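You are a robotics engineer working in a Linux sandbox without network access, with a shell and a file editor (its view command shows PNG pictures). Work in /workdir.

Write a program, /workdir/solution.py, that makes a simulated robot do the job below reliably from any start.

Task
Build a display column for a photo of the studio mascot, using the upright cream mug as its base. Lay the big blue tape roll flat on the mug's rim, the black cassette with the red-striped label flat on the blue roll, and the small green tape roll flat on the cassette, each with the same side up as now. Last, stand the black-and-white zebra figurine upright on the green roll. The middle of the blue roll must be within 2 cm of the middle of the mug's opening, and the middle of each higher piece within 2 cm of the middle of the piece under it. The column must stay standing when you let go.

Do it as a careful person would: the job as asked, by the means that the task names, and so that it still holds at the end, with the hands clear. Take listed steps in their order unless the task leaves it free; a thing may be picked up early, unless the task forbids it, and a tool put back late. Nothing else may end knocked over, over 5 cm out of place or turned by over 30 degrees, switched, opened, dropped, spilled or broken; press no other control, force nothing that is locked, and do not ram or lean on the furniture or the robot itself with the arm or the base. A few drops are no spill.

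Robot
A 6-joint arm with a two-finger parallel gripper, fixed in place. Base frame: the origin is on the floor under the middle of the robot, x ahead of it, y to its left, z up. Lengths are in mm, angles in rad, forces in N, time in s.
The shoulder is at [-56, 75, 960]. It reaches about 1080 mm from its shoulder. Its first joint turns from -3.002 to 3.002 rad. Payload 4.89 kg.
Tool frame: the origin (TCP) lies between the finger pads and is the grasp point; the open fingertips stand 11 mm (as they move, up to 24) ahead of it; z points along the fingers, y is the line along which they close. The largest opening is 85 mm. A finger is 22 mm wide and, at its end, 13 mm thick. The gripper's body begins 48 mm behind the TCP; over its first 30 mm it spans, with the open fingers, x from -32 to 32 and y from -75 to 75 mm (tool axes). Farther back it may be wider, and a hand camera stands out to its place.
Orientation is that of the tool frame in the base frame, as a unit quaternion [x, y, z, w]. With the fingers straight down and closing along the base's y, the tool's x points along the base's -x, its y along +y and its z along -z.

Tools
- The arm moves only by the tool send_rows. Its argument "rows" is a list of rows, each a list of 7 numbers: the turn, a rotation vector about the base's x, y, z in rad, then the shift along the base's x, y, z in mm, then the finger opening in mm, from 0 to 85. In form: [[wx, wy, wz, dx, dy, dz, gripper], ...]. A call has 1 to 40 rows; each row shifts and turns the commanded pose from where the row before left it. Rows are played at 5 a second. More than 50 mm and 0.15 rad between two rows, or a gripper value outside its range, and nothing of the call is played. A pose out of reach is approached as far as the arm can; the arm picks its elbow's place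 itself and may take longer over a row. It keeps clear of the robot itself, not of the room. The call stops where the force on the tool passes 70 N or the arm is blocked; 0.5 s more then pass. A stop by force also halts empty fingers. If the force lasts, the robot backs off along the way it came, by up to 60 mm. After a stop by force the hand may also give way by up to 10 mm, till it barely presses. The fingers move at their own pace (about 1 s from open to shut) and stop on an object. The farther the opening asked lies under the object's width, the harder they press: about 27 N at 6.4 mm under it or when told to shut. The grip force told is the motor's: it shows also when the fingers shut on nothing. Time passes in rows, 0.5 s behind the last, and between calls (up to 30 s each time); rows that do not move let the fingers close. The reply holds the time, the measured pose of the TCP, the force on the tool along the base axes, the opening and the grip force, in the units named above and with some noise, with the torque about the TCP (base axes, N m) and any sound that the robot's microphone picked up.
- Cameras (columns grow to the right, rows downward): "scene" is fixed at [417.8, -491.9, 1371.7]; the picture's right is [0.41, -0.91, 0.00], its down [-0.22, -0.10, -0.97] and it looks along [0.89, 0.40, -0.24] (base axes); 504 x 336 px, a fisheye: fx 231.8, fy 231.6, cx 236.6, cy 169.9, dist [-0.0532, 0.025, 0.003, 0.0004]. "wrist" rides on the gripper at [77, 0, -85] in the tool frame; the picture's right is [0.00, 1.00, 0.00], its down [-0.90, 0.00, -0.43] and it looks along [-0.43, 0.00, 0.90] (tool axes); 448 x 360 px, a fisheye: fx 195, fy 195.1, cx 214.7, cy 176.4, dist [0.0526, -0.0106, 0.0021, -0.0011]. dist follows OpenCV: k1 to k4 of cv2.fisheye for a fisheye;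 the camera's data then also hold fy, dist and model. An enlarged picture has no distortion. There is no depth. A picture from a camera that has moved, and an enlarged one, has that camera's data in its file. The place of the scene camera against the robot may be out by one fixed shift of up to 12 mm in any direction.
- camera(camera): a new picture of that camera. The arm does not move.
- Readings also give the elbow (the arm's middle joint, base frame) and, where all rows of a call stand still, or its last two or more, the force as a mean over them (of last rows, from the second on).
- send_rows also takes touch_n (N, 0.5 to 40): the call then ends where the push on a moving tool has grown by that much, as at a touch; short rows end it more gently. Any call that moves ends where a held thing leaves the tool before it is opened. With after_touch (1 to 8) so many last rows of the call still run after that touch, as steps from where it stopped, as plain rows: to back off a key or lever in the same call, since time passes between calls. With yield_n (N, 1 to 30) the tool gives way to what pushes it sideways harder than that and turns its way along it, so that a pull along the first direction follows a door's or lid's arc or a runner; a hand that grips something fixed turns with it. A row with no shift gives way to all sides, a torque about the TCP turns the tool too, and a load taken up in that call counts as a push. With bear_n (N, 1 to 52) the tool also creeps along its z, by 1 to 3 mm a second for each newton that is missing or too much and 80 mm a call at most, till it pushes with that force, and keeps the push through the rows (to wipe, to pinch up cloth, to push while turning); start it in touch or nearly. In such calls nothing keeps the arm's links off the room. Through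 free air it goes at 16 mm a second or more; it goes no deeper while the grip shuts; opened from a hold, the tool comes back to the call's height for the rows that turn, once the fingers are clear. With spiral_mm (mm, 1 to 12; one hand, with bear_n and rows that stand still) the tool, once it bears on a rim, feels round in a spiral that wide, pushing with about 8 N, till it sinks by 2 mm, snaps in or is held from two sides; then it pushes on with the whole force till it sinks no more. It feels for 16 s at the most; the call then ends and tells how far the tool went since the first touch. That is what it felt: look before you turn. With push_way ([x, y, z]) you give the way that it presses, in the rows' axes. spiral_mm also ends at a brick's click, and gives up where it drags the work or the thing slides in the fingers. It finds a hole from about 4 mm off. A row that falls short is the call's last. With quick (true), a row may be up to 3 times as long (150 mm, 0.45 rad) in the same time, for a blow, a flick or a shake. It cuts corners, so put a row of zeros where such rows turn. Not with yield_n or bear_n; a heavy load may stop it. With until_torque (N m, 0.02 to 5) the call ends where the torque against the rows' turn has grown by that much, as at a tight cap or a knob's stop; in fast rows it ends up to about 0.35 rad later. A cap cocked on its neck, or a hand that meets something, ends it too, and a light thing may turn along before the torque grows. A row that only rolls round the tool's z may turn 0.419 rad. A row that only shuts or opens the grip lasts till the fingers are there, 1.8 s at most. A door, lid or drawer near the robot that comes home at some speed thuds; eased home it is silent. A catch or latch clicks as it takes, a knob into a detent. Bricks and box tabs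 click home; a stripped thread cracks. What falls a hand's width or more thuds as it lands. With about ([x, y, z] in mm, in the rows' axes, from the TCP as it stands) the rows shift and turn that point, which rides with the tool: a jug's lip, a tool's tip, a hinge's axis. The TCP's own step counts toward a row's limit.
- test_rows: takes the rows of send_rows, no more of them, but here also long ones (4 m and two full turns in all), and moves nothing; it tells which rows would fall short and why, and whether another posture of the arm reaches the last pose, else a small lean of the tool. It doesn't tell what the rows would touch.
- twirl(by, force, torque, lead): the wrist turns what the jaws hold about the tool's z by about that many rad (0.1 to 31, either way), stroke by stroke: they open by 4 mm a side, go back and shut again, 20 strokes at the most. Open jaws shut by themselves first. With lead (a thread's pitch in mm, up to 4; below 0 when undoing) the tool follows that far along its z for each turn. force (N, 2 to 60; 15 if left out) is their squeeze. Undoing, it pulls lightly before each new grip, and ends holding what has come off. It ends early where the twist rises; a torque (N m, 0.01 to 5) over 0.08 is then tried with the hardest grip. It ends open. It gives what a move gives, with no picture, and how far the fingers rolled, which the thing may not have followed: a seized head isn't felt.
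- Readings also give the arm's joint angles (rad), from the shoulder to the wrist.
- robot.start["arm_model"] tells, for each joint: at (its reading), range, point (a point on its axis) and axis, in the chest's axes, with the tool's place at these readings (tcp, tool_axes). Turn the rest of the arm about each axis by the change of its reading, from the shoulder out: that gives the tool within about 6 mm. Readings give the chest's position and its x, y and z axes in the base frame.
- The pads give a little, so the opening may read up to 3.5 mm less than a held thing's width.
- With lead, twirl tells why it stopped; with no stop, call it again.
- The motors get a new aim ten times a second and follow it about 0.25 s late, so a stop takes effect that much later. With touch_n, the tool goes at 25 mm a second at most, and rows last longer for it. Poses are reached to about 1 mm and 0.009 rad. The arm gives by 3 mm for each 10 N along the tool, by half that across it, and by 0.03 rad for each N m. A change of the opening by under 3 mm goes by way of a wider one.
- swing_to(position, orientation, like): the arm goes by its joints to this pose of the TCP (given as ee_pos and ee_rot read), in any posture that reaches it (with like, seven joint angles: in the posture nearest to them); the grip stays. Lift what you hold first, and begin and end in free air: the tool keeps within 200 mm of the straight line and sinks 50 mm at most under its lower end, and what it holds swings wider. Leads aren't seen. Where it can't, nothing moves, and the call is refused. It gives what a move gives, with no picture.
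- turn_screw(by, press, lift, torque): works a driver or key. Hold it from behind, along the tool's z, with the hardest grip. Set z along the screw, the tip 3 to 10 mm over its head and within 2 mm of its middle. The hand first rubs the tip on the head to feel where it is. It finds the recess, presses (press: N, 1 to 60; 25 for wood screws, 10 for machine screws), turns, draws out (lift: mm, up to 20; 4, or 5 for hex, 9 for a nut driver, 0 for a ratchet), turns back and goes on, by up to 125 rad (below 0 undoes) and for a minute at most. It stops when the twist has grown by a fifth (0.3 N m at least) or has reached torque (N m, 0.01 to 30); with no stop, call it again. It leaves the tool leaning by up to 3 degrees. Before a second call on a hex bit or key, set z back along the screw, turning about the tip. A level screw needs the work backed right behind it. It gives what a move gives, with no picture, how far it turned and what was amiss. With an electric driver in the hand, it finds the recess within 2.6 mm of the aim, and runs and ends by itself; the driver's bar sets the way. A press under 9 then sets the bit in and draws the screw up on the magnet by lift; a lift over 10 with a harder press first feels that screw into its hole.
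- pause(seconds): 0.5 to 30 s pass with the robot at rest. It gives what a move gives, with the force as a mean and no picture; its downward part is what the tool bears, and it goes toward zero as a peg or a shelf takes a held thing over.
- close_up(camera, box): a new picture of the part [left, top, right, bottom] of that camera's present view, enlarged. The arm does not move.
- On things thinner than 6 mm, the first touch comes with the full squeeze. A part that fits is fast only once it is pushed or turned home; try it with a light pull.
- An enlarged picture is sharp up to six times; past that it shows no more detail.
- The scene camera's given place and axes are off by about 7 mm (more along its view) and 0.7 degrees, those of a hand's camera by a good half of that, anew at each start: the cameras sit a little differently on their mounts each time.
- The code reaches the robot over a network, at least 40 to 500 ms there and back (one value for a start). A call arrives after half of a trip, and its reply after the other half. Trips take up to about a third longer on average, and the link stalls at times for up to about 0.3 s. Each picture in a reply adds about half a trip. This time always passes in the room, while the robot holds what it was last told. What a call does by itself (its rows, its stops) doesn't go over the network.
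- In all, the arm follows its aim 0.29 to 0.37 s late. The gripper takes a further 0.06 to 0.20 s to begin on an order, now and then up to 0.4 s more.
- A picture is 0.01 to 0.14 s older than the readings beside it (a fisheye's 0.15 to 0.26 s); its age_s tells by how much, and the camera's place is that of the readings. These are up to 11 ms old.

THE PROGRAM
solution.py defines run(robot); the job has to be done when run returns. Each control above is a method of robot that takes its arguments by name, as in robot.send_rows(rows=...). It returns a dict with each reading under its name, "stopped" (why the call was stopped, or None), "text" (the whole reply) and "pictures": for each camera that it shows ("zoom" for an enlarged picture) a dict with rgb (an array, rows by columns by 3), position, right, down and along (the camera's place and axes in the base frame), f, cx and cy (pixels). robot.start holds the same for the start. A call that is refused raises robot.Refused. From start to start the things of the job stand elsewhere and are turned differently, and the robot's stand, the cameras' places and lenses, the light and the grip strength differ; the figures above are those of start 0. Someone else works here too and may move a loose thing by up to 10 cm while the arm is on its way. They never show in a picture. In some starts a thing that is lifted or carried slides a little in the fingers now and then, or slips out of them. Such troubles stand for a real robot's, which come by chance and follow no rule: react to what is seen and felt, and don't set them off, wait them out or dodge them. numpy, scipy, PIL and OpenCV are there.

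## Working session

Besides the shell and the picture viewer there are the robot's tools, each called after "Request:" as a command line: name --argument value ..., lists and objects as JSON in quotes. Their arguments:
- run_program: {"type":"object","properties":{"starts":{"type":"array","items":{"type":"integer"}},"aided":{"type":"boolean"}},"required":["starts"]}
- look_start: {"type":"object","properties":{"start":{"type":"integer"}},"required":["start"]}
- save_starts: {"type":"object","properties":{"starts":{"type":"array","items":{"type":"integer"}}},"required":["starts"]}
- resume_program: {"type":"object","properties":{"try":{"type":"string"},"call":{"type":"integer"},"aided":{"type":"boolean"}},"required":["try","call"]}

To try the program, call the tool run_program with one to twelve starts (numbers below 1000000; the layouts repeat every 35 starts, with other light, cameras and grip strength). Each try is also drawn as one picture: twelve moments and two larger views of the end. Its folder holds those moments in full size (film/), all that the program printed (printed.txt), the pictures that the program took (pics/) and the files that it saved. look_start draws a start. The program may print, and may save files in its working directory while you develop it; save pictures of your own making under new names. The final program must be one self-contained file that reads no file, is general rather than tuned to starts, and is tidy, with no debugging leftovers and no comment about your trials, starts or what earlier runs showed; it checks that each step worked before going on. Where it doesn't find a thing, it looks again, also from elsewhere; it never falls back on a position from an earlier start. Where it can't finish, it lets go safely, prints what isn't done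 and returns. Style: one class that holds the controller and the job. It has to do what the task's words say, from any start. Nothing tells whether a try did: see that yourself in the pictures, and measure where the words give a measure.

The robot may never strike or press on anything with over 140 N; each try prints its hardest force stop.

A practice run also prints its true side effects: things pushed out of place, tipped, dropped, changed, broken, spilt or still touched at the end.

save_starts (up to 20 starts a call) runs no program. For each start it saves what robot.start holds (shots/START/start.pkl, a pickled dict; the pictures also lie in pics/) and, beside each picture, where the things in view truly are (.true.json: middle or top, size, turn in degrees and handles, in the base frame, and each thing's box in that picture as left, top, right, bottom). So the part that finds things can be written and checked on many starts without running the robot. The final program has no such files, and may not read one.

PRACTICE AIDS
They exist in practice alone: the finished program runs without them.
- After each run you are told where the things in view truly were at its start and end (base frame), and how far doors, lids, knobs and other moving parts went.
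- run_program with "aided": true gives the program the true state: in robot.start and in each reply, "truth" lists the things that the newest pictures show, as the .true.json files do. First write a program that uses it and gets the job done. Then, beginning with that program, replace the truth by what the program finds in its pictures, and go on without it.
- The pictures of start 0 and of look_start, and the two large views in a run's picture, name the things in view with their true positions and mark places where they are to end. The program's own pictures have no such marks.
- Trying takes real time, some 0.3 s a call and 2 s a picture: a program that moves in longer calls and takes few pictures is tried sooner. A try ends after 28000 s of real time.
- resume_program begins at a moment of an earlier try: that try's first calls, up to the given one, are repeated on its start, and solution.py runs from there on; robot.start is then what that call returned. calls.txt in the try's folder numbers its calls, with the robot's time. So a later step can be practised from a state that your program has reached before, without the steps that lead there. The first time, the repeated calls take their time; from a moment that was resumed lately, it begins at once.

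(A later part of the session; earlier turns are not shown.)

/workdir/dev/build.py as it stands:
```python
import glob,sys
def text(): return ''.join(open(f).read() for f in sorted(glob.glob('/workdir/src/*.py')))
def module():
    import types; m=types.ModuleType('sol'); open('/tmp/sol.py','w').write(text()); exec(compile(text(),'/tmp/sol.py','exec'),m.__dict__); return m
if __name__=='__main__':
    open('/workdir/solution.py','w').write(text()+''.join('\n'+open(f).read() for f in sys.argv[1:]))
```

Request:
run_program --starts '[410,411,412,413,414,415,416,417,418,419,420]' --aided false

```text
start 410: the program ran to its end; ended at 464 s after 183 calls; force stops 0; side effects: none; picture: runs/060_start410/film.png
truly, at the start (base frame, mm): masking tape middle [192.0, -626.0, 812.0], turned 69.0 degrees; mug middle [8.0, -627.0, 847.0], turned 10.0 degrees; cassette middle [389.0, -631.0, 804.0], turned 180.0 degrees; insulating tape middle [320.0, -911.0, 809.0], turned -172.0 degrees; zebra figurine middle [-516.0, -883.0, 1056.0], turned 158.0 degrees
truly, at the end (base frame, mm): masking tape middle [-8.0, -628.0, 907.0], turned 152.0 degrees; mug middle [8.0, -627.0, 847.0], turned 10.0 degrees; cassette middle [-9.0, -628.0, 924.0], turned 150.0 degrees; insulating tape middle [-7.0, -627.0, 938.0], turned 101.0 degrees; zebra figurine middle [-3.0, -632.0, 991.0], turned 129.0 degrees
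truly, parts that move: piano c 2 key turns from 0 (shut) to 3 (open) degrees: -0 at the start, -0 to -0 on the way, -0 at the end; piano d 2 key turns from 0 (shut) to 3 (open) degrees: -0 at the start, -0 to -0 on the way, -0 at the end; interface link button slides from 0 (shut) to 2 (open) mm: -0 at the start, -0 to -0 on the way, -0 at the end; interface cut button slides from 0 (shut) to 2 (open) mm: -0 at the start, -0 to -0 on the way, -0 at the end; interface 48v button slides from 0 (shut) to 2 (open) mm: -0 at the start, -0 to -0 on the way, -0 at the end; interface mute button slides from 0 (shut) to 2 (open) mm: -0 at the start, -0 to -0 on the way, -0 at the end; recorder record button slides from 0 (shut) to 2 (open) mm: -0 at the start, -0 to -0 on the way, -0 at the end; recorder play button slides from 0 (shut) to 2 (open) mm: -0 at the start, -0 to -0 on the way, -0 at the end
Trying again: the green roll was not where it had been seen.
The column stands.

start 411: the program ran to its end; ended at 433 s after 196 calls; force stops 0; side effects: none; picture: runs/060_start411/film.png
truly, at the start (base frame, mm): masking tape middle [663.0, -23.0, 812.0], turned 137.0 degrees; mug middle [531.0, -128.0, 847.0], turned 179.0 degrees; cassette middle [816.0, 11.0, 804.0], turned -135.0 degrees; insulating tape middle [746.0, -145.0, 809.0], turned -28.0 degrees; zebra figurine middle [331.0, -706.0, 1056.0], turned -157.0 degrees
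truly, at the end (base frame, mm): masking tape middle [550.0, -129.0, 907.0], turned 93.0 degrees; mug middle [531.0, -128.0, 847.0], turned 179.0 degrees; cassette middle [550.0, -130.0, 924.0], turned -160.0 degrees; insulating tape middle [551.0, -130.0, 938.0], turned -39.0 degrees; zebra figurine middle [552.0, -124.0, 991.0], turned -110.0 degrees
truly, parts that move: interface level dial turns from 0 (shut) to 270 (open) degrees: 130 at the start, 130 to 130 on the way, 130 at the end; piano c 2 key turns from 0 (shut) to 3 (open) degrees: -0 at the start, -0 to -0 on the way, -0 at the end; piano d 2 key turns from 0 (shut) to 3 (open) degrees: -0 at the start, -0 to -0 on the way, -0 at the end; piano e 2 key turns from 0 (shut) to 3 (open) degrees: -0 at the start, -0 to -0 on the way, -0 at the end; interface link button slides from 0 (shut) to 2 (open) mm: -0 at the start, -0 to -0 on the way, -0 at the end; interface cut button slides from 0 (shut) to 2 (open) mm: -0 at the start, -0 to -0 on the way, -0 at the end; interface 48v button slides from 0 (shut) to 2 (open) mm: -0 at the start, -0 to -0 on the way, -0 at the end; recorder record button slides from 0 (shut) to 2 (open) mm: -0 at the start, -0 to -0 on the way, -0 at the end
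Trying again: the blue roll slipped out of the fingers.
The column stands.

start 412: the program ran to its end; ended at 408 s after 171 calls; force stops 0; side effects: none; picture: runs/060_start412/film.png
truly, at the start (base frame, mm): masking tape middle [460.0, 427.0, 812.0], turned 50.0 degrees; mug middle [555.0, 313.0, 847.0], turned 154.0 degrees; cassette middle [352.0, 604.0, 804.0], turned -45.0 degrees; insulating tape middle [691.0, 647.0, 809.0], turned -20.0 degrees; zebra figurine middle [1130.0, 119.0, 1056.0], turned -67.0 degrees; recorder check button middle [344.0, 737.0, 875.0], slid to -0.0 (shut 0.0, open 2.0); recorder new button middle [328.0, 747.0, 875.0], slid to -0.0 (shut 0.0, open 2.0); recorder play button middle [359.0, 726.0, 875.0], slid to -0.0 (shut 0.0, open 2.0); recorder power button middle [313.0, 757.0, 875.0], slid to -0.0 (shut 0.0, open 2.0); recorder record button middle [375.0, 716.0, 875.0], slid to -0.0 (shut 0.0, open 2.0); portable recorder middle [357.0, 757.0, 848.0], turned -33.0 degrees; pocket tuner middle [520.0, 769.0, 1013.0], turned -14.0 degrees
truly, at the end (base frame, mm): masking tape middle [570.0, 304.0, 907.0], turned 9.0 degrees; mug middle [555.0, 313.0, 847.0], turned 154.0 degrees; cassette middle [571.0, 305.0, 924.0], turned -100.0 degrees; insulating tape middle [570.0, 306.0, 938.0], turned -69.0 degrees; zebra figurine middle [565.0, 311.0, 991.0], turned -22.0 degrees
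truly, parts that move: recorder check button slides from 0 (shut) to 2 (open) mm: -0 at the start, -0 to -0 on the way, -0 at the end; recorder new button slides from 0 (shut) to 2 (open) mm: -0 at the start, -0 to -0 on the way, -0 at the end; recorder play button slides from 0 (shut) to 2 (open) mm: -0 at the start, -0 to -0 on the way, -0 at the end; recorder power button slides from 0 (shut) to 2 (open) mm: -0 at the start, -0 to -0 on the way, -0 at the end; recorder record button slides from 0 (shut) to 2 (open) mm: -0 at the start, -0 to -0 on the way, -0 at the end; interface level dial turns from 0 (shut) to 270 (open) degrees: 130 at the start, 130 to 130 on the way, 130 at the end; piano c 2 key turns from 0 (shut) to 3 (open) degrees: -0 at the start, -0 to -0 on the way, -0 at the end; piano d 2 key turns from 0 (shut) to 3 (open) degrees: -0 at the start, -0 to -0 on the way, -0 at the end
The column stands.

start 413: the program ran to its end; ended at 378 s after 166 calls; force stops 0; side effects: none; picture: runs/060_start413/film.png
truly, at the start (base frame, mm): masking tape middle [720.0, 24.0, 812.0], turned 115.0 degrees; mug middle [606.0, -86.0, 847.0], turned -76.0 degrees; cassette middle [846.0, 106.0, 804.0], turned -135.0 degrees; insulating tape middle [909.0, 32.0, 809.0], turned 106.0 degrees; zebra figurine middle [367.0, -671.0, 1056.0], turned -157.0 degrees
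truly, at the end (base frame, mm): masking tape middle [565.0, -109.0, 907.0], turned 81.0 degrees; mug middle [569.0, -126.0, 847.0], turned -81.0 degrees; cassette middle [566.0, -109.0, 924.0], turned -120.0 degrees; insulating tape middle [566.0, -110.0, 938.0], turned 94.0 degrees; zebra figurine middle [567.0, -104.0, 991.0], turned -99.0 degrees
truly, parts that move: interface level dial turns from 0 (shut) to 270 (open) degrees: 130 at the start, 130 to 130 on the way, 130 at the end; piano c 2 key turns from 0 (shut) to 3 (open) degrees: -0 at the start, -0 to -0 on the way, -0 at the end; piano d 2 key turns from 0 (shut) to 3 (open) degrees: -0 at the start, -0 to -0 on the way, -0 at the end; piano e 2 key turns from 0 (shut) to 3 (open) degrees: -0 at the start, -0 to -0 on the way, -0 at the end; interface link button slides from 0 (shut) to 2 (open) mm: -0 at the start, -0 to -0 on the way, -0 at the end; interface cut button slides from 0 (shut) to 2 (open) mm: -0 at the start, -0 to -0 on the way, -0 at the end; interface 48v button slides from 0 (shut) to 2 (open) mm: -0 at the start, -0 to -0 on the way, -0 at the end; recorder record button slides from 0 (shut) to 2 (open) mm: -0 at the start, -0 to -0 on the way, -0 at the end
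Trying again: the mug has been moved.
The column stands.

start 414: the program ran to its end; ended at 333 s after 139 calls; force stops 0; side effects: none; picture: runs/060_start414/film.png
truly, at the start (base frame, mm): masking tape middle [355.0, -457.0, 812.0], turned 78.0 degrees; mug middle [371.0, -638.0, 847.0], turned -111.0 degrees; cassette middle [483.0, -412.0, 804.0], turned -90.0 degrees; insulating tape middle [636.0, -392.0, 809.0], turned 70.0 degrees; zebra figurine middle [633.0, -1165.0, 1056.0], turned -112.0 degrees; pocket tuner middle [661.0, -274.0, 1013.0], turned -59.0 degrees; jack adapter middle [614.0, -200.0, 1000.0], turned -60.0 degrees; jack adapter middle [605.0, -187.0, 1000.0], turned -65.0 degrees; jack adapter middle [592.0, -167.0, 1000.0], turned -58.0 degrees; wooden wedge middle [701.0, -381.0, 1006.0], turned -130.0 degrees; concrete block middle [743.0, -231.0, 1018.0], turned -62.0 degrees; active speaker middle [788.0, -230.0, 1184.0], turned -68.0 degrees; recorder record button middle [521.0, -208.0, 875.0], slid to -0.0 (shut 0.0, open 2.0); recorder play button middle [518.0, -190.0, 875.0], slid to -0.0 (shut 0.0, open 2.0); recorder check button middle [514.0, -172.0, 875.0], slid to -0.0 (shut 0.0, open 2.0); recorder new button middle [510.0, -154.0, 875.0], slid to -0.0 (shut 0.0, open 2.0)
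truly, at the end (base frame, mm): masking tape middle [377.0, -621.0, 907.0], turned 83.0 degrees; mug middle [371.0, -638.0, 847.0], turned -111.0 degrees; cassette middle [376.0, -623.0, 924.0], turned -170.0 degrees; insulating tape middle [376.0, -623.0, 938.0], turned 28.0 degrees; zebra figurine middle [633.0, -1165.0, 1056.0], turned -112.0 degrees; jack adapter middle [592.0, -167.0, 1000.0], turned -58.0 degrees; passive speaker middle [753.0, -221.0, 1411.0], turned -64.0 degrees; jack adapter middle [605.0, -187.0, 1000.0], turned -65.0 degrees; jack adapter middle [614.0, -200.0, 1000.0], turned -60.0 degrees; active speaker middle [788.0, -230.0, 1184.0], turned -68.0 degrees
truly, parts that move: recorder record button slides from 0 (shut) to 2 (open) mm: -0 at the start, -0 to -0 on the way, -0 at the end; recorder play button slides from 0 (shut) to 2 (open) mm: -0 at the start, -0 to -0 on the way, -0 at the end; recorder check button slides from 0 (shut) to 2 (open) mm: -0 at the start, -0 to -0 on the way, -0 at the end; recorder new button slides from 0 (shut) to 2 (open) mm: -0 at the start, -0 to -0 on the way, -0 at the end; recorder power button slides from 0 (shut) to 2 (open) mm: -0 at the start, -0 to -0 on the way, -0 at the end; piano c 2 key turns from 0 (shut) to 3 (open) degrees: -0 at the start, -0 to -0 on the way, -0 at the end; interface level dial turns from 0 (shut) to 270 (open) degrees: 130 at the start, 130 to 130 on the way, 130 at the end; piano d 2 key turns from 0 (shut) to 3 (open) degrees: -0 at the start, -0 to -0 on the way, -0 at the end
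Stopped: the zebra is out of the arm's reach, 1306 mm from the shoulder.
Not done: zebra not on the column.

start 415: the program ran to its end; ended at 401 s after 181 calls; force stops 0; side effects: none; picture: runs/060_start415/film.png
truly, at the start (base frame, mm): masking tape middle [614.0, 281.0, 812.0], turned 49.0 degrees; mug middle [655.0, 121.0, 847.0], turned -167.0 degrees; cassette middle [657.0, 449.0, 804.0], turned -90.0 degrees; insulating tape middle [915.0, 245.0, 809.0], turned 84.0 degrees; zebra figurine middle [883.0, -415.0, 1056.0], turned -112.0 degrees; ctrl key middle [640.0, 10.0, 807.0], slid to -0.0 (shut 0.0, open 2.0); caps key middle [676.0, 5.0, 810.0], slid to -0.0 (shut 0.0, open 2.0); shift key middle [658.0, 1.0, 809.0], slid to -0.0 (shut 0.0, open 2.0); tab key middle [694.0, 7.0, 812.0], slid to -0.0 (shut 0.0, open 2.0); controller trim a knob middle [794.0, -37.0, 869.0], turned to 135.0 degrees (shut 0.0, open 270.0); fn key middle [639.0, -13.0, 807.0], slid to -0.0 (shut 0.0, open 2.0); tick key middle [712.0, 11.0, 814.0], slid to -0.0 (shut 0.0, open 2.0); a key middle [675.0, -21.0, 810.0], slid to -0.0 (shut 0.0, open 2.0); q key middle [694.0, -17.0, 812.0], slid to -0.0 (shut 0.0, open 2.0); z key middle [657.0, -30.0, 809.0], slid to -0.0 (shut 0.0, open 2.0); 1 key middle [712.0, -8.0, 814.0], slid to -0.0 (shut 0.0, open 2.0)
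truly, at the end (base frame, mm): masking tape middle [672.0, 125.0, 907.0], turned 33.0 degrees; mug middle [655.0, 121.0, 847.0], turned -167.0 degrees; cassette middle [672.0, 125.0, 924.0], turned -100.0 degrees; insulating tape middle [671.0, 124.0, 938.0], turned 55.0 degrees; zebra figurine middle [668.0, 131.0, 991.0], turned -68.0 degrees
truly, parts that move: ctrl key slides from 0 (shut) to 2 (open) mm: -0 at the start, -0 to -0 on the way, -0 at the end; caps key slides from 0 (shut) to 2 (open) mm: -0 at the start, -0 to -0 on the way, -0 at the end; shift key slides from 0 (shut) to 2 (open) mm: -0 at the start, -0 to -0 on the way, -0 at the end; tab key slides from 0 (shut) to 2 (open) mm: -0 at the start, -0 to -0 on the way, -0 at the end; controller trim a knob turns from 0 (shut) to 270 (open) degrees: 135 at the start, 135 to 135 on the way, 135 at the end; fn key slides from 0 (shut) to 2 (open) mm: -0 at the start, -0 to -0 on the way, -0 at the end; tick key slides from 0 (shut) to 2 (open) mm: -0 at the start, -0 to -0 on the way, -0 at the end; a key slides from 0 (shut) to 2 (open) mm: -0 at the start, -0 to -0 on the way, -0 at the end
The column stands.

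start 416: the program ran to its end; ended at 521 s after 237 calls; force stops 0; side effects: zebra tipped; zebra was dropped, not set down; picture: runs/060_start416/film.png
truly, at the start (base frame, mm): masking tape middle [651.0, -105.0, 812.0], turned 45.0 degrees; mug middle [589.0, -219.0, 847.0], turned -50.0 degrees; cassette middle [745.0, 64.0, 804.0], turned -135.0 degrees; insulating tape middle [911.0, -82.0, 809.0], turned -15.0 degrees; zebra figurine middle [367.0, -742.0, 1056.0], turned -157.0 degrees
truly, at the end (base frame, mm): masking tape middle [577.0, -205.0, 907.0], turned 23.0 degrees; mug middle [589.0, -219.0, 847.0], turned -50.0 degrees; cassette middle [577.0, -204.0, 924.0], turned -130.0 degrees; insulating tape middle [577.0, -205.0, 938.0], turned -58.0 degrees; zebra figurine middle [476.0, -756.0, 993.0], turned 125.0 degrees
truly, parts that move: interface level dial turns from 0 (shut) to 270 (open) degrees: 130 at the start, 130 to 130 on the way, 130 at the end; piano c 2 key turns from 0 (shut) to 3 (open) degrees: -0 at the start, -0 to -0 on the way, -0 at the end; piano d 2 key turns from 0 (shut) to 3 (open) degrees: -0 at the start, -0 to -0 on the way, -0 at the end; piano e 2 key turns from 0 (shut) to 3 (open) degrees: -0 at the start, -0 to -0 on the way, -0 at the end; interface link button slides from 0 (shut) to 2 (open) mm: -0 at the start, -0 to -0 on the way, -0 at the end; interface cut button slides from 0 (shut) to 2 (open) mm: -0 at the start, -0 to -0 on the way, -0 at the end; interface 48v button slides from 0 (shut) to 2 (open) mm: -0 at the start, -0 to -0 on the way, -0 at the end; recorder record button slides from 0 (shut) to 2 (open) mm: -0 at the start, -0 to -0 on the way, -0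 at the end
Trying again: the cassette slipped out of the fingers.
Trying again: the zebra slipped out of the fingers.
Stopped: the zebra was not found.
Not done: zebra not on the column.

start 417: the program ran to its end; ended at 374 s after 173 calls; force stops 0; side effects: none; picture: runs/060_start417/film.png
truly, at the start (base frame, mm): masking tape middle [516.0, 459.0, 812.0], turned -157.0 degrees; mug middle [553.0, 280.0, 847.0], turned 115.0 degrees; cassette middle [538.0, 618.0, 804.0], turned -90.0 degrees; insulating tape middle [740.0, 530.0, 809.0], turned 131.0 degrees; zebra figurine middle [784.0, -265.0, 1056.0], turned -112.0 degrees
truly, at the end (base frame, mm): masking tape middle [560.0, 264.0, 907.0], turned -173.0 degrees; mug middle [553.0, 280.0, 847.0], turned 115.0 degrees; cassette middle [560.0, 265.0, 924.0], turned -80.0 degrees; insulating tape middle [559.0, 265.0, 938.0], turned 95.0 degrees; zebra figurine middle [557.0, 272.0, 991.0], turned -60.0 degrees
truly, parts that move: interface level dial turns from 0 (shut) to 270 (open) degrees: 130 at the start, 130 to 130 on the way, 130 at the end; piano c 2 key turns from 0 (shut) to 3 (open) degrees: -0 at the start, -0 to -0 on the way, -0 at the end; piano d 2 key turns from 0 (shut) to 3 (open) degrees: -0 at the start, -0 to -0 on the way, -0 at the end; piano e 2 key turns from 0 (shut) to 3 (open) degrees: -0 at the start, -0 to -0 on the way, -0 at the end; interface link button slides from 0 (shut) to 2 (open) mm: -0 at the start, -0 to -0 on the way, -0 at the end; interface cut button slides from 0 (shut) to 2 (open) mm: -0 at the start, -0 to -0 on the way, -0 at the end; recorder record button slides from 0 (shut) to 2 (open) mm: -0 at the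 start, -0 to -0 on the way, -0 at the end; interface 48v button slides from 0 (shut) to 2 (open) mm: -0 at the start, -0 to -0 on the way, -0 at the end
Trying again: the cassette slipped out of the fingers.
The column stands.

start 418: the program ran to its end; ended at 408 s after 179 calls; force stops 0; side effects: none; picture: runs/060_start418/film.png
truly, at the start (base frame, mm): masking tape middle [460.0, -233.0, 812.0], turned -135.0 degrees; mug middle [357.0, -324.0, 847.0], turned 53.0 degrees; cassette middle [593.0, -123.0, 804.0], turned -135.0 degrees; insulating tape middle [713.0, -283.0, 809.0], turned 54.0 degrees; zebra figurine middle [119.0, -918.0, 1056.0], turned -157.0 degrees
truly, at the end (base frame, mm): masking tape middle [347.0, -338.0, 907.0], turned -171.0 degrees; mug middle [357.0, -324.0, 847.0], turned 53.0 degrees; cassette middle [348.0, -338.0, 924.0], turned -160.0 degrees; insulating tape middle [347.0, -336.0, 938.0], turned 3.0 degrees; zebra figurine middle [354.0, -338.0, 991.0], turned 159.0 degrees
truly, parts that move: interface cut button slides from 0 (shut) to 2 (open) mm: -0 at the start, -0 to -0 on the way, -0 at the end; interface 48v button slides from 0 (shut) to 2 (open) mm: -0 at the start, -0 to -0 on the way, -0 at the end; interface mute button slides from 0 (shut) to 2 (open) mm: -0 at the start, -0 to -0 on the way, -0 at the end; interface phase button slides from 0 (shut) to 2 (open) mm: -0 at the start, -0 to -0 on the way, -0 at the end; interface pad button slides from 0 (shut) to 2 (open) mm: -0 at the start, -0 to -0 on the way, -0 at the end; interface level dial turns from 0 (shut) to 270 (open) degrees: 130 at the start, 130 to 130 on the way, 130 at the end; interface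 link button slides from 0 (shut) to 2 (open) mm: -0 at the start, -0 to -0 on the way, -0 at the end; recorder record button slides from 0 (shut) to 2 (open) mm: -0 at the start, -0 to -0 on the way, -0 at the end
The column stands.

start 419: the program ran to its end; ended at 487 s after 184 calls; force stops 0; side effects: none; picture: runs/060_start419/film.png
truly, at the start (base frame, mm): masking tape middle [241.0, 508.0, 812.0], turned -136.0 degrees; mug middle [343.0, 408.0, 847.0], turned -82.0 degrees; cassette middle [98.0, 689.0, 804.0], turned -45.0 degrees; insulating tape middle [427.0, 668.0, 809.0], turned 4.0 degrees; zebra figurine middle [918.0, 190.0, 1056.0], turned -67.0 degrees; wooden shim middle [573.0, 552.0, 973.0], turned -59.0 degrees; wooden wedge middle [412.0, 792.0, 1006.0], turned -85.0 degrees
truly, at the end (base frame, mm): masking tape middle [341.0, 426.0, 907.0], turned 179.0 degrees; mug middle [343.0, 408.0, 847.0], turned -82.0 degrees; cassette middle [340.0, 426.0, 924.0], turned -60.0 degrees; insulating tape middle [339.0, 427.0, 938.0], turned -28.0 degrees; zebra figurine middle [333.0, 429.0, 991.0], turned -28.0 degrees
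truly, parts that move: interface level dial turns from 0 (shut) to 270 (open) degrees: 130 at the start, 130 to 130 on the way, 130 at the end; piano d 2 key turns from 0 (shut) to 3 (open) degrees: -0 at the start, -0 to -0 on the way, -0 at the end; interface link button slides from 0 (shut) to 2 (open) mm: -0 at the start, -0 to -0 on the way, -0 at the end; interface cut button slides from 0 (shut) to 2 (open) mm: -0 at the start, -0 to -0 on the way, -0 at the end; interface 48v button slides from 0 (shut) to 2 (open) mm: -0 at the start, -0 to -0 on the way, -0 at the end; interface mute button slides from 0 (shut) to 2 (open) mm: -0 at the start, -0 to -0 on the way, -0 at the end; interface phase button slides from 0 (shut) to 2 (open) mm: -0 at the start, -0 to -0 on the way, -0 at the end; interface pad button slides from 0 (shut) to 2 (open) mm: -0 at the start, -0 to -0 on the way, -0 at the end
The column stands.

start 420: the program ran to its end; ended at 476 s after 217 calls; force stops 0; side effects: none; picture: runs/060_start420/film.png
truly, at the start (base frame, mm): masking tape middle [512.0, 324.0, 812.0], turned 163.0 degrees; mug middle [552.0, 143.0, 847.0], turned 124.0 degrees; cassette middle [544.0, 517.0, 804.0], turned -90.0 degrees; insulating tape middle [820.0, 365.0, 809.0], turned 70.0 degrees; zebra figurine middle [784.0, -415.0, 1056.0], turned -112.0 degrees; interface mute button middle [675.0, 136.0, 836.0], slid to -0.0 (shut 0.0, open 2.0); pocket tuner middle [811.0, 476.0, 1013.0], turned -59.0 degrees; wooden wedge middle [851.0, 369.0, 1006.0], turned -130.0 degrees; wooden shim middle [795.0, 85.0, 973.0], turned -104.0 degrees; recorder record button middle [672.0, 542.0, 875.0], slid to -0.0 (shut 0.0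, open 2.0); interface level dial middle [688.0, 69.0, 846.0], turned to 130.0 degrees (shut 0.0, open 270.0); recorder play button middle [668.0, 560.0, 875.0], slid to -0.0 (shut 0.0, open 2.0); piano c 2 key middle [492.0, 252.0, 730.0], turned to -0.0 degrees (shut 0.0, open 3.0); piano d 2 key middle [493.0, 228.0, 731.0], turned to -0.0 degrees (shut 0.0, open 3.0); piano e 2 key middle [492.0, 204.0, 730.0], turned to -0.0 degrees (shut 0.0, open 3.0); recorder check button middle [664.0, 578.0, 875.0], slid to -0.0 (shut 0.0, open 2.0)
truly, at the end (base frame, mm): masking tape middle [562.0, 128.0, 907.0], turned 135.0 degrees; mug middle [552.0, 143.0, 847.0], turned 124.0 degrees; cassette middle [561.0, 128.0, 924.0], turned -90.0 degrees; insulating tape middle [561.0, 129.0, 938.0], turned 25.0 degrees; zebra figurine middle [558.0, 134.0, 991.0], turned -71.0 degrees
truly, parts that move: interface mute button slides from 0 (shut) to 2 (open) mm: -0 at the start, -0 to -0 on the way, -0 at the end; recorder record button slides from 0 (shut) to 2 (open) mm: -0 at the start, -0 to -0 on the way, -0 at the end; interface level dial turns from 0 (shut) to 270 (open) degrees: 130 at the start, 130 to 130 on the way, 130 at the end; recorder play button slides from 0 (shut) to 2 (open) mm: -0 at the start, -0 to -0 on the way, -0 at the end; piano c 2 key turns from 0 (shut) to 3 (open) degrees: -0 at the start, -0 to -0 on the way, -0 at the end; piano d 2 key turns from 0 (shut) to 3 (open) degrees: -0 at the start, -0 to -0 on the way, -0 at the end; piano e 2 key turns from 0 (shut) to 3 (open) degrees: -0 at the start, -0 to -0 on the way, -0 at the end; recorder check button slides from 0 (shut) to 2 (open) mm: -0 at the start, -0 to -0 on the way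, -0 at the end
Trying again: the green roll slipped out of the fingers.
The column stands.
```

View /workdir/runs/060_start416/film.png

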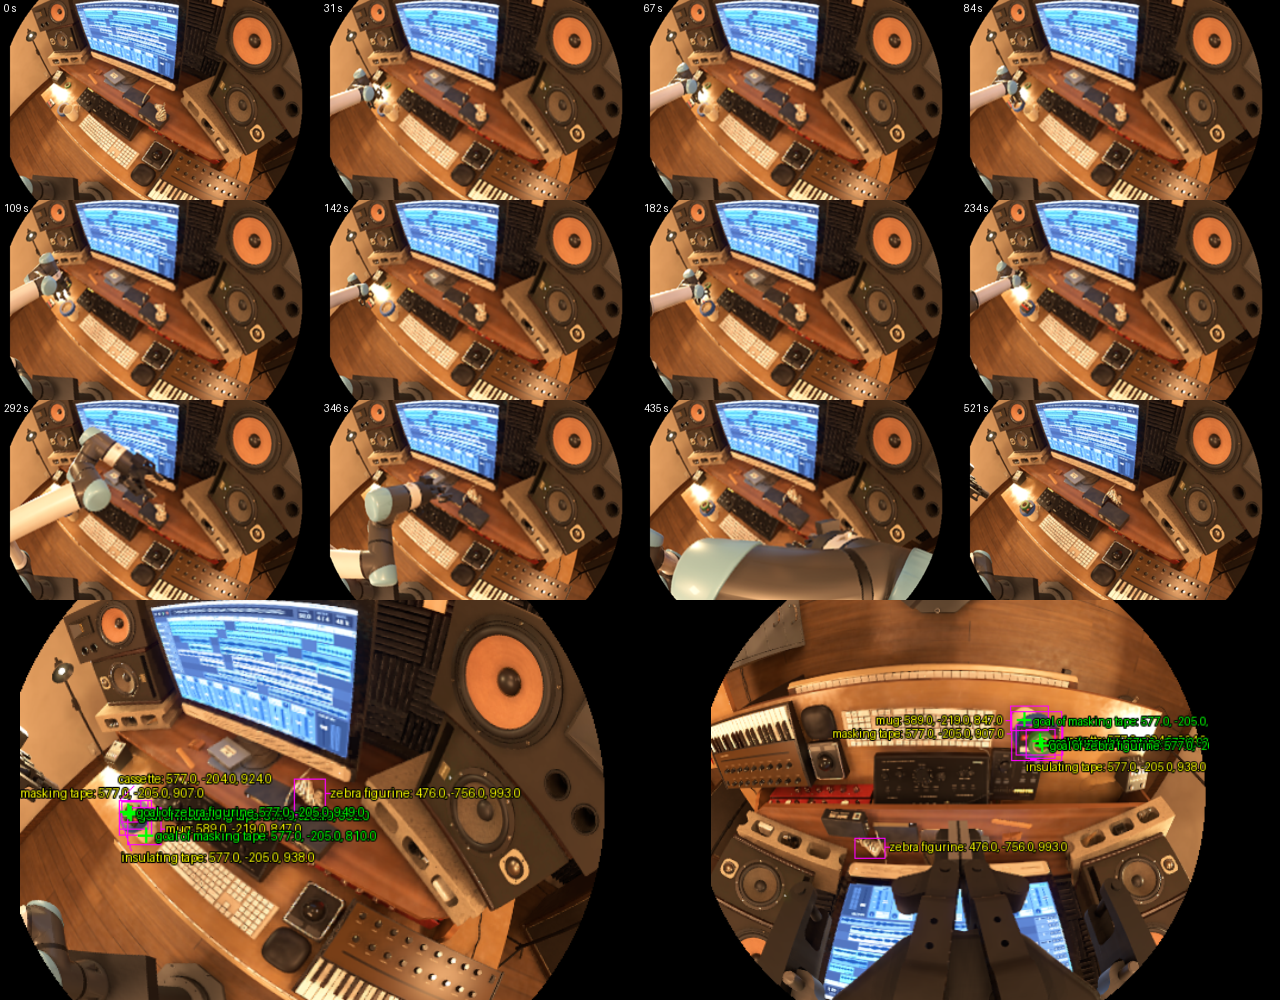

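```bash
cd /workdir/runs/060_start416 && cat ../../dev/pp.py; ls pics | tail -32 | tr '\n' ' '; sed -n 175,225p calls.txt | cut -c1-260
```

```text
import sys,glob,os
from PIL import Image,ImageDraw
d=glob.glob(f'/workdir/runs/{sys.argv[1]}')[0]; a,b=int(sys.argv[2]),int(sys.argv[3]); s=int(sys.argv[4]) if len(sys.argv)>4 else 300
calls=[l.split() for l in open(d+'/calls.txt')]; cs=[c for c in calls if c[3] in('close_up','camera')]
fs=sorted([f for f in glob.glob(d+'/pics/*.png') if not os.path.basename(f).startswith('000')],key=lambda f:int(os.path.basename(f).split('_')[0]))
print(len(cs),len(fs))
sel=[(c,f) for c,f in zip(cs,fs) if a<=int(c[0])<=b]; n=1800//s
W=Image.new('RGB',(s*n,s*((len(sel)+n-1)//n)))
for i,(c,f) in enumerate(sel):
    im=Image.open(f).convert('RGB').resize((s,s)); ImageDraw.Draw(im).text((3,3),f'{c[0]} {os.path.basename(f)[:4]}',fill=(255,255,0)); W.paste(im,(s*(i%n),s*(i//n)))
W.save('/tmp/m.png')
249_zoom.json 249_zoom.png 250_zoom.json 250_zoom.png 251_zoom.json 251_zoom.png 252_zoom.json 252_zoom.png 253_zoom.json 253_zoom.png 255_zoom.json 255_zoom.png 257_wrist.json 257_wrist.png 259_wrist.json 259_wrist.png 261_wrist.json 261_wrist.png 263_wrist.json 263_wrist.png 266_zoom.json 266_zoom.png 268_zoom.json 268_zoom.png 270_zoom.json 270_zoom.png 272_zoom.json 272_zoom.png 274_zoom.json 274_zoom.png 276_zoom.json 276_zoom.png 175 371.4 s send_rows
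176 371.4 s close_up
177 377.2 s send_rows
178 377.3 s close_up
179 381.5 s send_rows
180 381.5 s close_up
181 382.7 s close_up
182 389.2 s send_rows
183 389.3 s close_up
184 390.5 s close_up
185 392.1 s close_up
186 393.2 s close_up
187 394.3 s close_up
188 396.2 s close_up
189 403.1 s send_rows
190 403.1 s close_up
191 406.0 s send_rows
192 406.1 s close_up
193 411.4 s send_rows
194 411.4 s close_up
195 412.7 s close_up
196 420.8 s send_rows
197 420.9 s close_up
198 421.8 s close_up
199 423.2 s close_up
200 424.4 s close_up
201 425.2 s close_up
202 426.3 s close_up
203 434.5 s send_rows
204 434.5 s close_up
205 437.5 s send_rows
206 437.5 s close_up
207 442.6 s send_rows
208 442.6 s close_up
209 443.9 s close_up
210 453.8 s send_rows
211 453.9 s close_up
212 455.1 s close_up
213 456.4 s close_up
214 457.2 s close_up
215 457.7 s close_up
216 458.9 s close_up
217 466.0 s send_rows
218 466.0 s camera
219 471.4 s send_rows
220 471.5 s camera
221 474.2 s send_rows
222 474.2 s camera
223 480.0 s send_rows
224 480.0 s camera
225 484.8 s send_rows
```

```bash
cd /workdir/runs/060_start416 && sed -n 140,176p calls.txt | cut -c1-60 | tr '\n' ';'; cd /workdir/dev && python3 pp.py '060_start416' 148 176 300
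```

```text
140 280.7 s send_rows;141 283.5 s send_rows;142 283.5 s close_up;143 288.3 s send_rows;144 288.4 s close_up;145 292.4 s send_rows;146 292.4 s close_up;147 309.6 s send_rows;148 311.2 s send_rows;149 311.2 s close_up;150 313.7 s send_rows;151 316.9 s send_rows;152 316.9 s close_up;153 319.0 s send_rows;154 320.4 s send_rows;155 321.7 s send_rows;156 323.0 s send_rows;157 324.8 s send_rows;158 326.5 s send_rows;159 329.5 s send_rows;160 329.5 s close_up;161 334.3 s close_up;162 343.6 s send_rows;163 345.9 s send_rows;164 346.0 s close_up;165 346.9 s close_up;166 348.0 s close_up;167 354.4 s send_rows;168 354.5 s close_up;169 355.4 s close_up;170 356.2 s close_up;171 365.3 s send_rows;172 365.3 s close_up;173 366.2 s close_up;174 367.2 s close_up;175 371.4 s send_rows;176 371.4 s close_up;104 104
```

View /tmp/m.png

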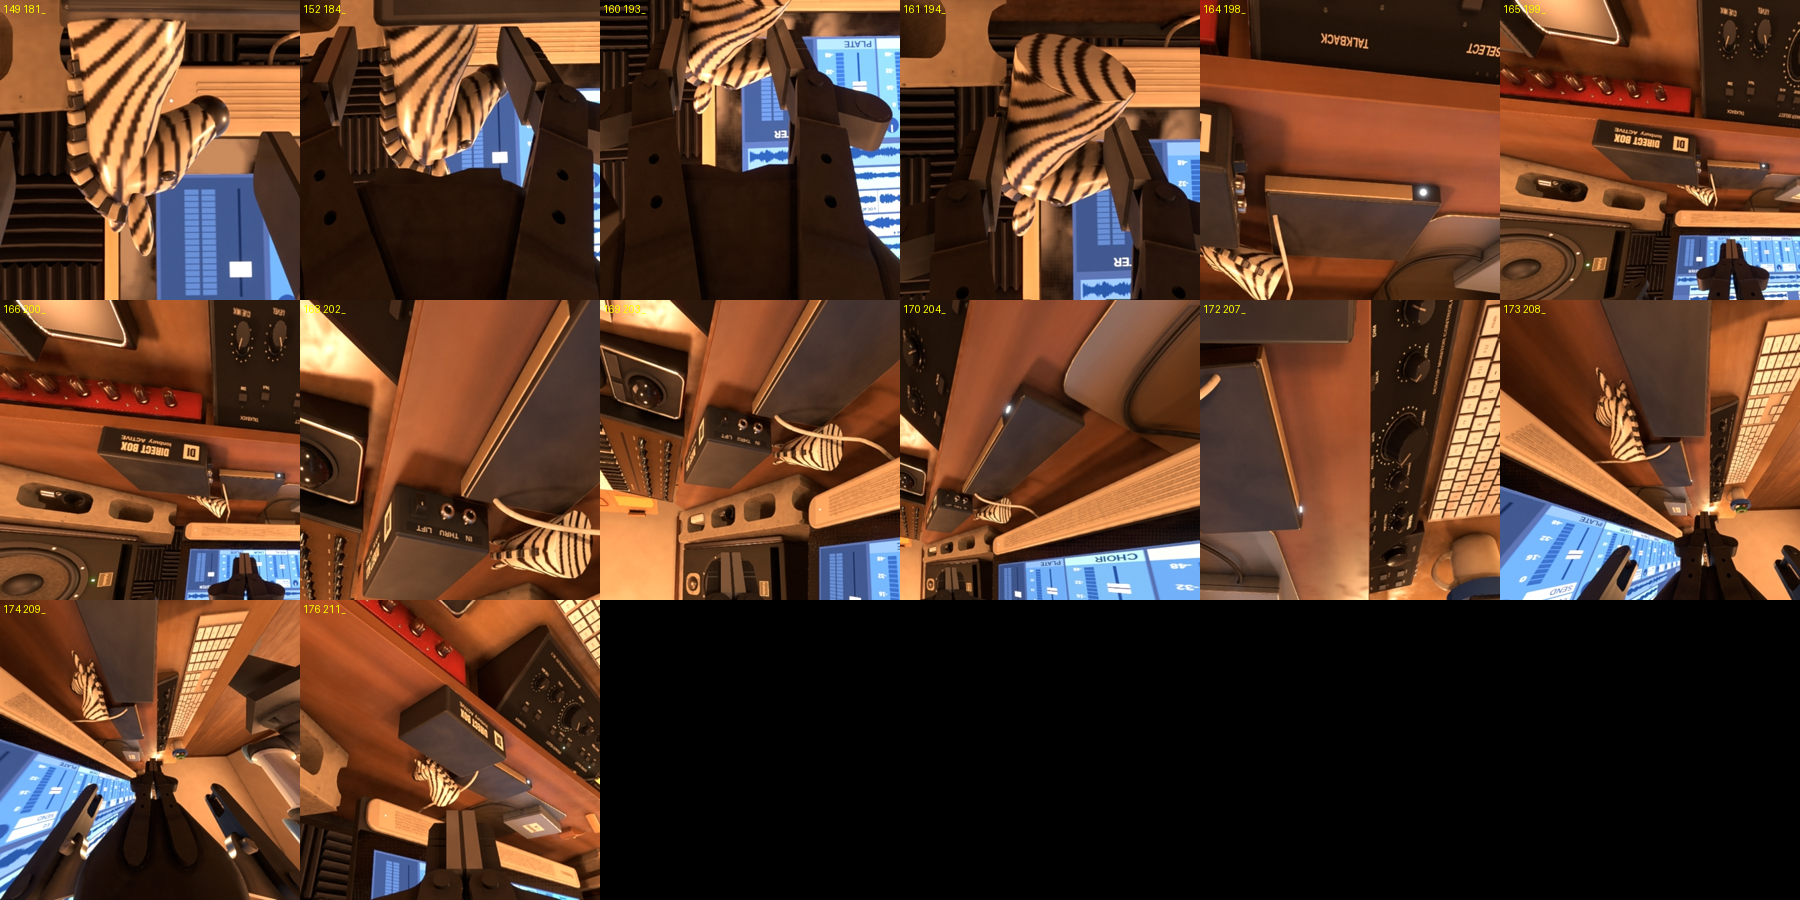

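```bash
cd /workdir/dev && cat x_log.py x_res.py res.sh tr.sh zh.py slides.py | cut -c1-260; cat ../runs/060_start416/pics/194_zoom.json | head -c 700; ls ../runs/060_start416
```

```text
import pickle,time,traceback
_NAMES={'mug':'mug','masking tape':'blue roll','cassette':'cassette','insulating tape':'green roll','zebra figurine':'zebra'}
def _truepose(t):
    n=_NAMES[t['name']]; a=np.radians(t['yaw']); p=np.array(t['centre'],float); p[2]=t['foot_top_z'][0]
    if n=='mug': p[:2]-=19*np.array([np.cos(a),np.sin(a)])
    if n=='zebra': a+=np.pi; p[:2]-=12.5*np.array([np.cos(a),np.sin(a)])
    return ColumnBuilder.frame(p,a)@(UPTURNED[n][0] if t['tilt']>170 else np.eye(4))
class _Spy:
    def __init__(s,r): s._r=r; s.start=r.start; s.Refused=r.Refused; s.truth={}; s.n=0; s.clock=0; s.notes=[]; s.take(r.start)
    def take(s,x):
        T=x.get('truth') or []
        if isinstance(T,dict): T=T.get('things',[])
        for t in T:
            if t['name'] in _NAMES: s.truth[_NAMES[t['name']]]=t
        s.clock=x.get('clock',s.clock)
    def __getattr__(s,k):
        def f(**kw):
            x=getattr(s._r,k)(**kw); s.n+=1; s.take(x)
            if x.get('stopped') and 'as much as was asked' not in x['stopped'] or 'out of reach' in x['text'] or 'thud' in x['text'] or 'sound' in x['text']: _say(s,'!!',k,x.get('stopped'),x.get('ee_pos'),x.get('opening'),x.get('wrist_force'),[l[:150] for l in
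            elif x.get('stopped'): _say(s,'  touch',x.get('ee_pos'),x.get('wrist_force'),x.get('ft_torque'))
            if k=='send_rows': s.notes.append((s.n,kw,{a:v for a,v in x.items() if a not in('pictures','truth')}))
            return x
        return f
def _deskerr(b,D,spy):
    t=spy.truth.get('zebra')
    return 'zebra at %s'%np.round((np.linalg.inv(D)@_truepose(t))[:2,3]-[328,-1077],1) if t else ''
def _say(spy,*a):
    with open('trace.txt','a') as f: print(spy.n,round(spy.clock),*a,file=f)
def _instrument(robot):
    spy=_Spy(robot); old=None
    if 'RESUME' in globals(): spy.start,old=pickle.load(open('/workdir/runs/%s/log.pkl'%RESUME[0],'rb'))[:2]; old=old[RESUME[1]]; spy.n=old['call']; spy.truth=old['truth']
    b=ColumnBuilder(spy); recs=[]
    if old: b.reading=dict(old['reading'],**robot.start); b.places=dict(old['places']); b.held=old['held']; b.column=list(old['column']); b.desk=old['desk']; b.mount_error=old['mount_error']; b.grip=old['grip']; b.width=old['width']; b.fallen=set(old.get('fall
    pass; r1=lambda x:np.round(x,1).tolist()
    def state(): return dict(reading={k:v for k,v in b.reading.items() if k not in('pictures','truth')},places=dict(b.places),held=b.held,column=list(b.column),desk=b.desk,mount_error=b.mount_error.copy(),grip=b.grip,width=b.width,fallen=set(b.fallen),truth=di
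    for m in('look','look_closely'):
        def w(*a,_f=getattr(b,m)):
            p=_f(*a); recs.append(dict(state(),pic={k:v for k,v in p.items() if k not in('colour','clear')},fits=[])); return p
        setattr(b,m,w)
    def fitlog(name,r):
        t=spy.truth.get(name); e=''
        if name=='desk': e=_deskerr(b,r[0],spy)
        if t and r[0] is not None: e='err %s tilt %s/%s'%(r1((r[0]-_truepose(t))[:3,3]),r1(np.degrees(np.arccos(np.clip(r[0][2,2],-1,1)))),t['tilt'])
        if recs: recs[-1]['fits'].append((name,r))
        if r[1]>0.5 or not quiet[0]: _say(spy,'  #%d'%(len(recs)-1),name,round(r[1],2),r[2],e)
    depth=[0]; quiet=[0]
    def tape_end(n,p,_f=b.tape_end):
        v=_f(n,p); _say(spy,' side',n,round(float(v),2),'true tilt',spy.truth.get(n,{}).get('tilt')); return v
    b.tape_end=tape_end
    def scan(*a,_f=b.scan):
        quiet[0]=1; r=_f(*a); quiet[0]=0; return r
    b.scan=scan
    for m in('search','fit','sight_askew'):
        def w(name,*a,_f=getattr(b,m),**k):
            depth[0]+=1; r=_f(name,*a,**k); depth[0]-=1
            if not depth[0]: fitlog(name,r)
            return r
        setattr(b,m,w)
    for m in('pick','put','lower','calibrate','survey','rummage','examine','find_desk','stack','locate','set_aside','turn_over','read_side','carry_beside','check_column','column_stayed','hover','pull_out','flip_wrist','stand_clear','check_hold'):
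        if not hasattr(b,m): continue
        def w(*a,_f=getattr(b,m),_m=m,**k):
            _m=='check_hold' or _say(spy,_m,*[x for x in a if isinstance(x,str)]); r=_f(*a,**k)
            if _m=='calibrate': _say(spy,' mount',r1(b.mount_error*[1,1,1,57,57,57]))
            if _m=='column_stayed' and not r: _say(spy,' NOT stayed')
            if _m=='check_hold' and not r: _say(spy,'!! hold not seen')
            if _m=='lower': _say(spy,' ok' if r else ' NOT OK',b.reading['wrist_force'],b.reading['opening'])
            if _m=='pick': _say(spy,' held',b.reading['opening'],'tilt',r1(np.degrees(np.arccos(min(1,-b.tool()[2,2])))),r1(b.joints()))
            return r
        setattr(b,m,w)
    return spy,b,recs,state
def run(robot):
    spy,b,recs,state=_instrument(robot)
    try: _main(spy,b) if '_main' in globals() else b.work()
    except Exception: _say(spy,traceback.format_exc()); print(traceback.format_exc()[-300:])
    finally: pickle.dump((spy.start,recs),open('log.pkl','wb')); pickle.dump(spy.notes,open('notes.pkl','wb')); _say(spy,'end cpu',round(time.process_time()))
RESUME=('027_start7',42)
def _main(spy,b):
    b.build=b.stack_all; b.work()
#!/bin/bash
# usage: res.sh RUN REC
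cd /workdir/dev
cat > x_res.py <<X
RESUME=('$1',$2)
def _main(spy,b):
    b.build=b.stack_all; b.work()
X
python3 build.py x_log.py x_res.py
python3 -c "
import pickle; r=pickle.load(open('/workdir/runs/$1/log.pkl','rb'))[1][$2]; print('call',r['call'],r['column'],r['held'] and r['held'][0])"
#!/bin/bash
# usage: tr.sh TAG [tail]
cut -c1-125 /workdir/runs/$1*/trace.txt | sed -E 's/send_rows //; s/; the commanded pose is now the measured one//' | grep -vE '#[0-9]+ [a-z ]+ 0\.[0-4]' | uniq -f 2 | tail -${2:-40}
"""How the zebra sat in the fingers when it was set down, and how weak the weakest fits were."""
import sys,glob,re
for tag in sys.argv[1:]:
  for d in sorted(glob.glob(f'/workdir/runs/{tag}*')):
    L=open(d+'/trace.txt').read(); Z=L[L.find('stack zebra'):]
    print(d.split('/')[-1],'zebra tilts',re.findall(r'zebra [\d.]+ \d+ err .*/(\d+)',Z)[-7:], 'last',re.findall(r'zebra ([\d.]+ \d+) err (\[.*\])',Z)[-1:])
import sys; sys.path.insert(0,'/workdir/dev')
from view import *; import build
S=build.module(); np.set_printoptions(suppress=True,precision=1)
for tag in sys.argv[1:]:
  for d in sorted(glob.glob(f'/workdir/runs/{tag}*')):
    b,recs=run(d.split('/')[-1],S); last=None
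    for k,r in enumerate(recs):
        if not r['held']: last=None; continue
        n=r['held'][0]
        if not any(f[0]==n for f in r['fits']) or n not in r['truth']: continue
        b.reading=r['reading']; T=b.tool(); t=r['truth'][n]; p=np.linalg.solve(T,[*t['centre'],1])[:3]
        if last is not None and np.linalg.norm(p-last[0])>2.5: print(d.split('/')[-1],k,n,'tool',p-last[0],'world',T[:3,:3]@(p-last[0]),'tilt',t['tilt'],'open',last[1],r['reading']['opening'])
        last=p,r['reading']['opening']
{"position": [266.3, -668.5, 1056.8], "right": [0.6556, 0.755, 0.0014], "down": [-0.0032, 0.001, 1.0], "along": [0.755, -0.6556, 0.0031], "f": 494.3, "cx": 213.1, "cy": 114.7, "age_s": 0.219}calls.txt
film
film.png
pics
printed.txt
solution.py
```

```bash
cd /workdir/dev && python3 build.py x_log.py
```

```text
(no output)
```

Request:
run_program --starts '[416]' --aided true

```text
start 416: the program ran to its end; ended at 451 s after 228 calls; force stops 0; side effects: none; picture: runs/061_start416/film.png
truly, at the start (base frame, mm): masking tape middle [651.0, -105.0, 812.0], turned 45.0 degrees; mug middle [589.0, -219.0, 847.0], turned -50.0 degrees; cassette middle [745.0, 64.0, 804.0], turned -135.0 degrees; insulating tape middle [911.0, -82.0, 809.0], turned -15.0 degrees; zebra figurine middle [367.0, -742.0, 1056.0], turned -157.0 degrees
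truly, at the end (base frame, mm): masking tape middle [577.0, -205.0, 907.0], turned -25.0 degrees; mug middle [589.0, -219.0, 847.0], turned -50.0 degrees; cassette middle [576.0, -205.0, 924.0], turned 180.0 degrees; insulating tape middle [577.0, -204.0, 938.0], turned -66.0 degrees; zebra figurine middle [580.0, -197.0, 991.0], turned -110.0 degrees
truly, parts that move: interface level dial turns from 0 (shut) to 270 (open) degrees: 130 at the start, 130 to 130 on the way, 130 at the end; piano c 2 key turns from 0 (shut) to 3 (open) degrees: -0 at the start, -0 to -0 on the way, -0 at the end; piano d 2 key turns from 0 (shut) to 3 (open) degrees: -0 at the start, -0 to -0 on the way, -0 at the end; piano e 2 key turns from 0 (shut) to 3 (open) degrees: -0 at the start, -0 to -0 on the way, -0 at the end; interface link button slides from 0 (shut) to 2 (open) mm: -0 at the start, -0 to -0 on the way, -0 at the end; interface cut button slides from 0 (shut) to 2 (open) mm: -0 at the start, -0 to -0 on the way, -0 at the end; interface 48v button slides from 0 (shut) to 2 (open) mm: -0 at the start, -0 to -0 on the way, -0 at the end; recorder record button slides from 0 (shut) to 2 (open) mm: -0 at the start, -0 to -0 on the way, -0 at the end
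Trying again: the blue roll was not between the fingers.
Trying again: the blue roll slipped out of the fingers.
The column stands.
```

```bash
cd /workdir/dev && cat > x_probe.py <<'E'
def run(robot):
    s=robot.start
    print({k:v for k,v in s.items() if k in('clock','ee_pos','ee_rot','opening','gripper_force','joint angles','wrist_force','ft_torque')})
    for i in range(3):
        r=robot.camera(camera='wrist'); T=r.get('truth'); T=T.get('things',T) if isinstance(T,dict) else T
        print(r['clock'],r['opening'],[t for t in T if 'zebra' in t['name']])
        robot.camera(camera='scene'); robot.pause(seconds=3)
E
python3 build.py x_probe.py
```

```text
(no output)
```

Request:
resume_program --try "060_start416" --call 159 --aided true

```text
start 416: the program crashed; ended at 329 s after 1 calls; force stops 0; side effects: zebra is still touched; picture: runs/062_start416/film.png
truly, at the start (base frame, mm): masking tape middle [651.0, -105.0, 812.0], turned 45.0 degrees; mug middle [589.0, -219.0, 847.0], turned -50.0 degrees; cassette middle [745.0, 64.0, 804.0], turned -135.0 degrees; insulating tape middle [911.0, -82.0, 809.0], turned -15.0 degrees; zebra figurine middle [367.0, -742.0, 1056.0], turned -157.0 degrees
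truly, at the end (base frame, mm): masking tape middle [577.0, -205.0, 907.0], turned 24.0 degrees; mug middle [589.0, -219.0, 847.0], turned -49.0 degrees; cassette middle [578.0, -204.0, 924.0], turned -130.0 degrees; insulating tape middle [577.0, -204.0, 938.0], turned -58.0 degrees; zebra figurine middle [373.0, -752.0, 1092.0], turned -148.0 degrees; direct box middle [380.0, -719.0, 992.0], turned -140.0 degrees; white drive cord middle [535.0, -745.0, 1022.0]; preamp low cut knob middle [391.0, -726.0, 893.0], turned to 40.0 degrees (shut 0.0, open 270.0); preamp trim knob middle [302.0, -814.0, 893.0], turned to 135.0 degrees (shut 0.0, open 270.0); slim hard drive middle [516.0, -655.0, 980.0], turned -135.0 degrees; preamp gain knob middle [263.0, -853.0, 893.0], turned to 30.0 degrees (shut 0.0, open 270.0); microphone clip middle [265.0, -956.0, 1009.0], turned -161.0 degrees; controller dim button middle [432.0, -607.0, 899.0], slid to -0.0 (shut 0.0, open 2.0); compressor input knob middle [369.0, -733.0, 838.0], turned to 70.0 degrees (shut 0.0, open 270.0); compressor threshold knob middle [334.0, -768.0, 838.0], turned to 137.0 degrees (shut 0.0, open 270.0); compressor ratio knob middle [299.0, -804.0, 838.0], turned to 204.0 degrees (shut 0.0, open 270.0)
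truly, parts that move: interface level dial turns from 0 (shut) to 270 (open) degrees: 130 at the start, 130 to 130 on the way, 130 at the end; piano c 2 key turns from 0 (shut) to 3 (open) degrees: -0 at the start, -0 to -0 on the way, -0 at the end; piano d 2 key turns from 0 (shut) to 3 (open) degrees: -0 at the start, -0 to -0 on the way, -0 at the end; piano e 2 key turns from 0 (shut) to 3 (open) degrees: -0 at the start, -0 to -0 on the way, -0 at the end; piano f 2 key turns from 0 (shut) to 3 (open) degrees: -0 at the start, -0 to -0 on the way, -0 at the end; tab key slides from 0 (shut) to 2 (open) mm: -0 at the start, -0 to -0 on the way, -0 at the end; piano g 2 key turns from 0 (shut) to 3 (open) degrees: -0 at the start, -0 to -0 on the way, -0 at the end; piano a 2 key turns from 0 (shut) to 3 (open) degrees: -0 at the start, -0 to -0 on the way, -0 at the end
{'clock': 328.5, 'ee_pos': [349.1, -740.5, 1089.2], 'ee_rot': [0.297, 0.79, -0.19, 0.502], 'wrist_force': [0.0, -0.9, -0.7], 'ft_torque': [0.02, 0.02, -0.02], 'opening': 43.2, 'gripper_force': 37.1, 'joint angles': [-1.587, 0.517, 0.0, 1.648, 3.108, 0.81, -0.464]}
Traceback (most recent call last):
  File "solution.py", line 1630, in run
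    print(r['clock'],r['opening'],[t for t in T if 'zebra' in t['name']])
          ~^^^^^^^^^
KeyError: 'clock'
```

```bash
cd /workdir/dev && cat > x_probe.py <<'E'
def run(robot):
    for i in range(7):
        r=robot.camera(camera='wrist'); T=r.get('truth'); T=T.get('things',T) if isinstance(T,dict) else T
        robot.camera(camera='scene'); p=robot.pause(seconds=1.5)
        print([{k:t[k] for k in('centre','tilt','yaw')} for t in T if 'zebra' in t['name']],p['clock'],p['opening'],p['gripper_force'])
E
python3 build.py x_probe.py
```

```text
(no output)
```

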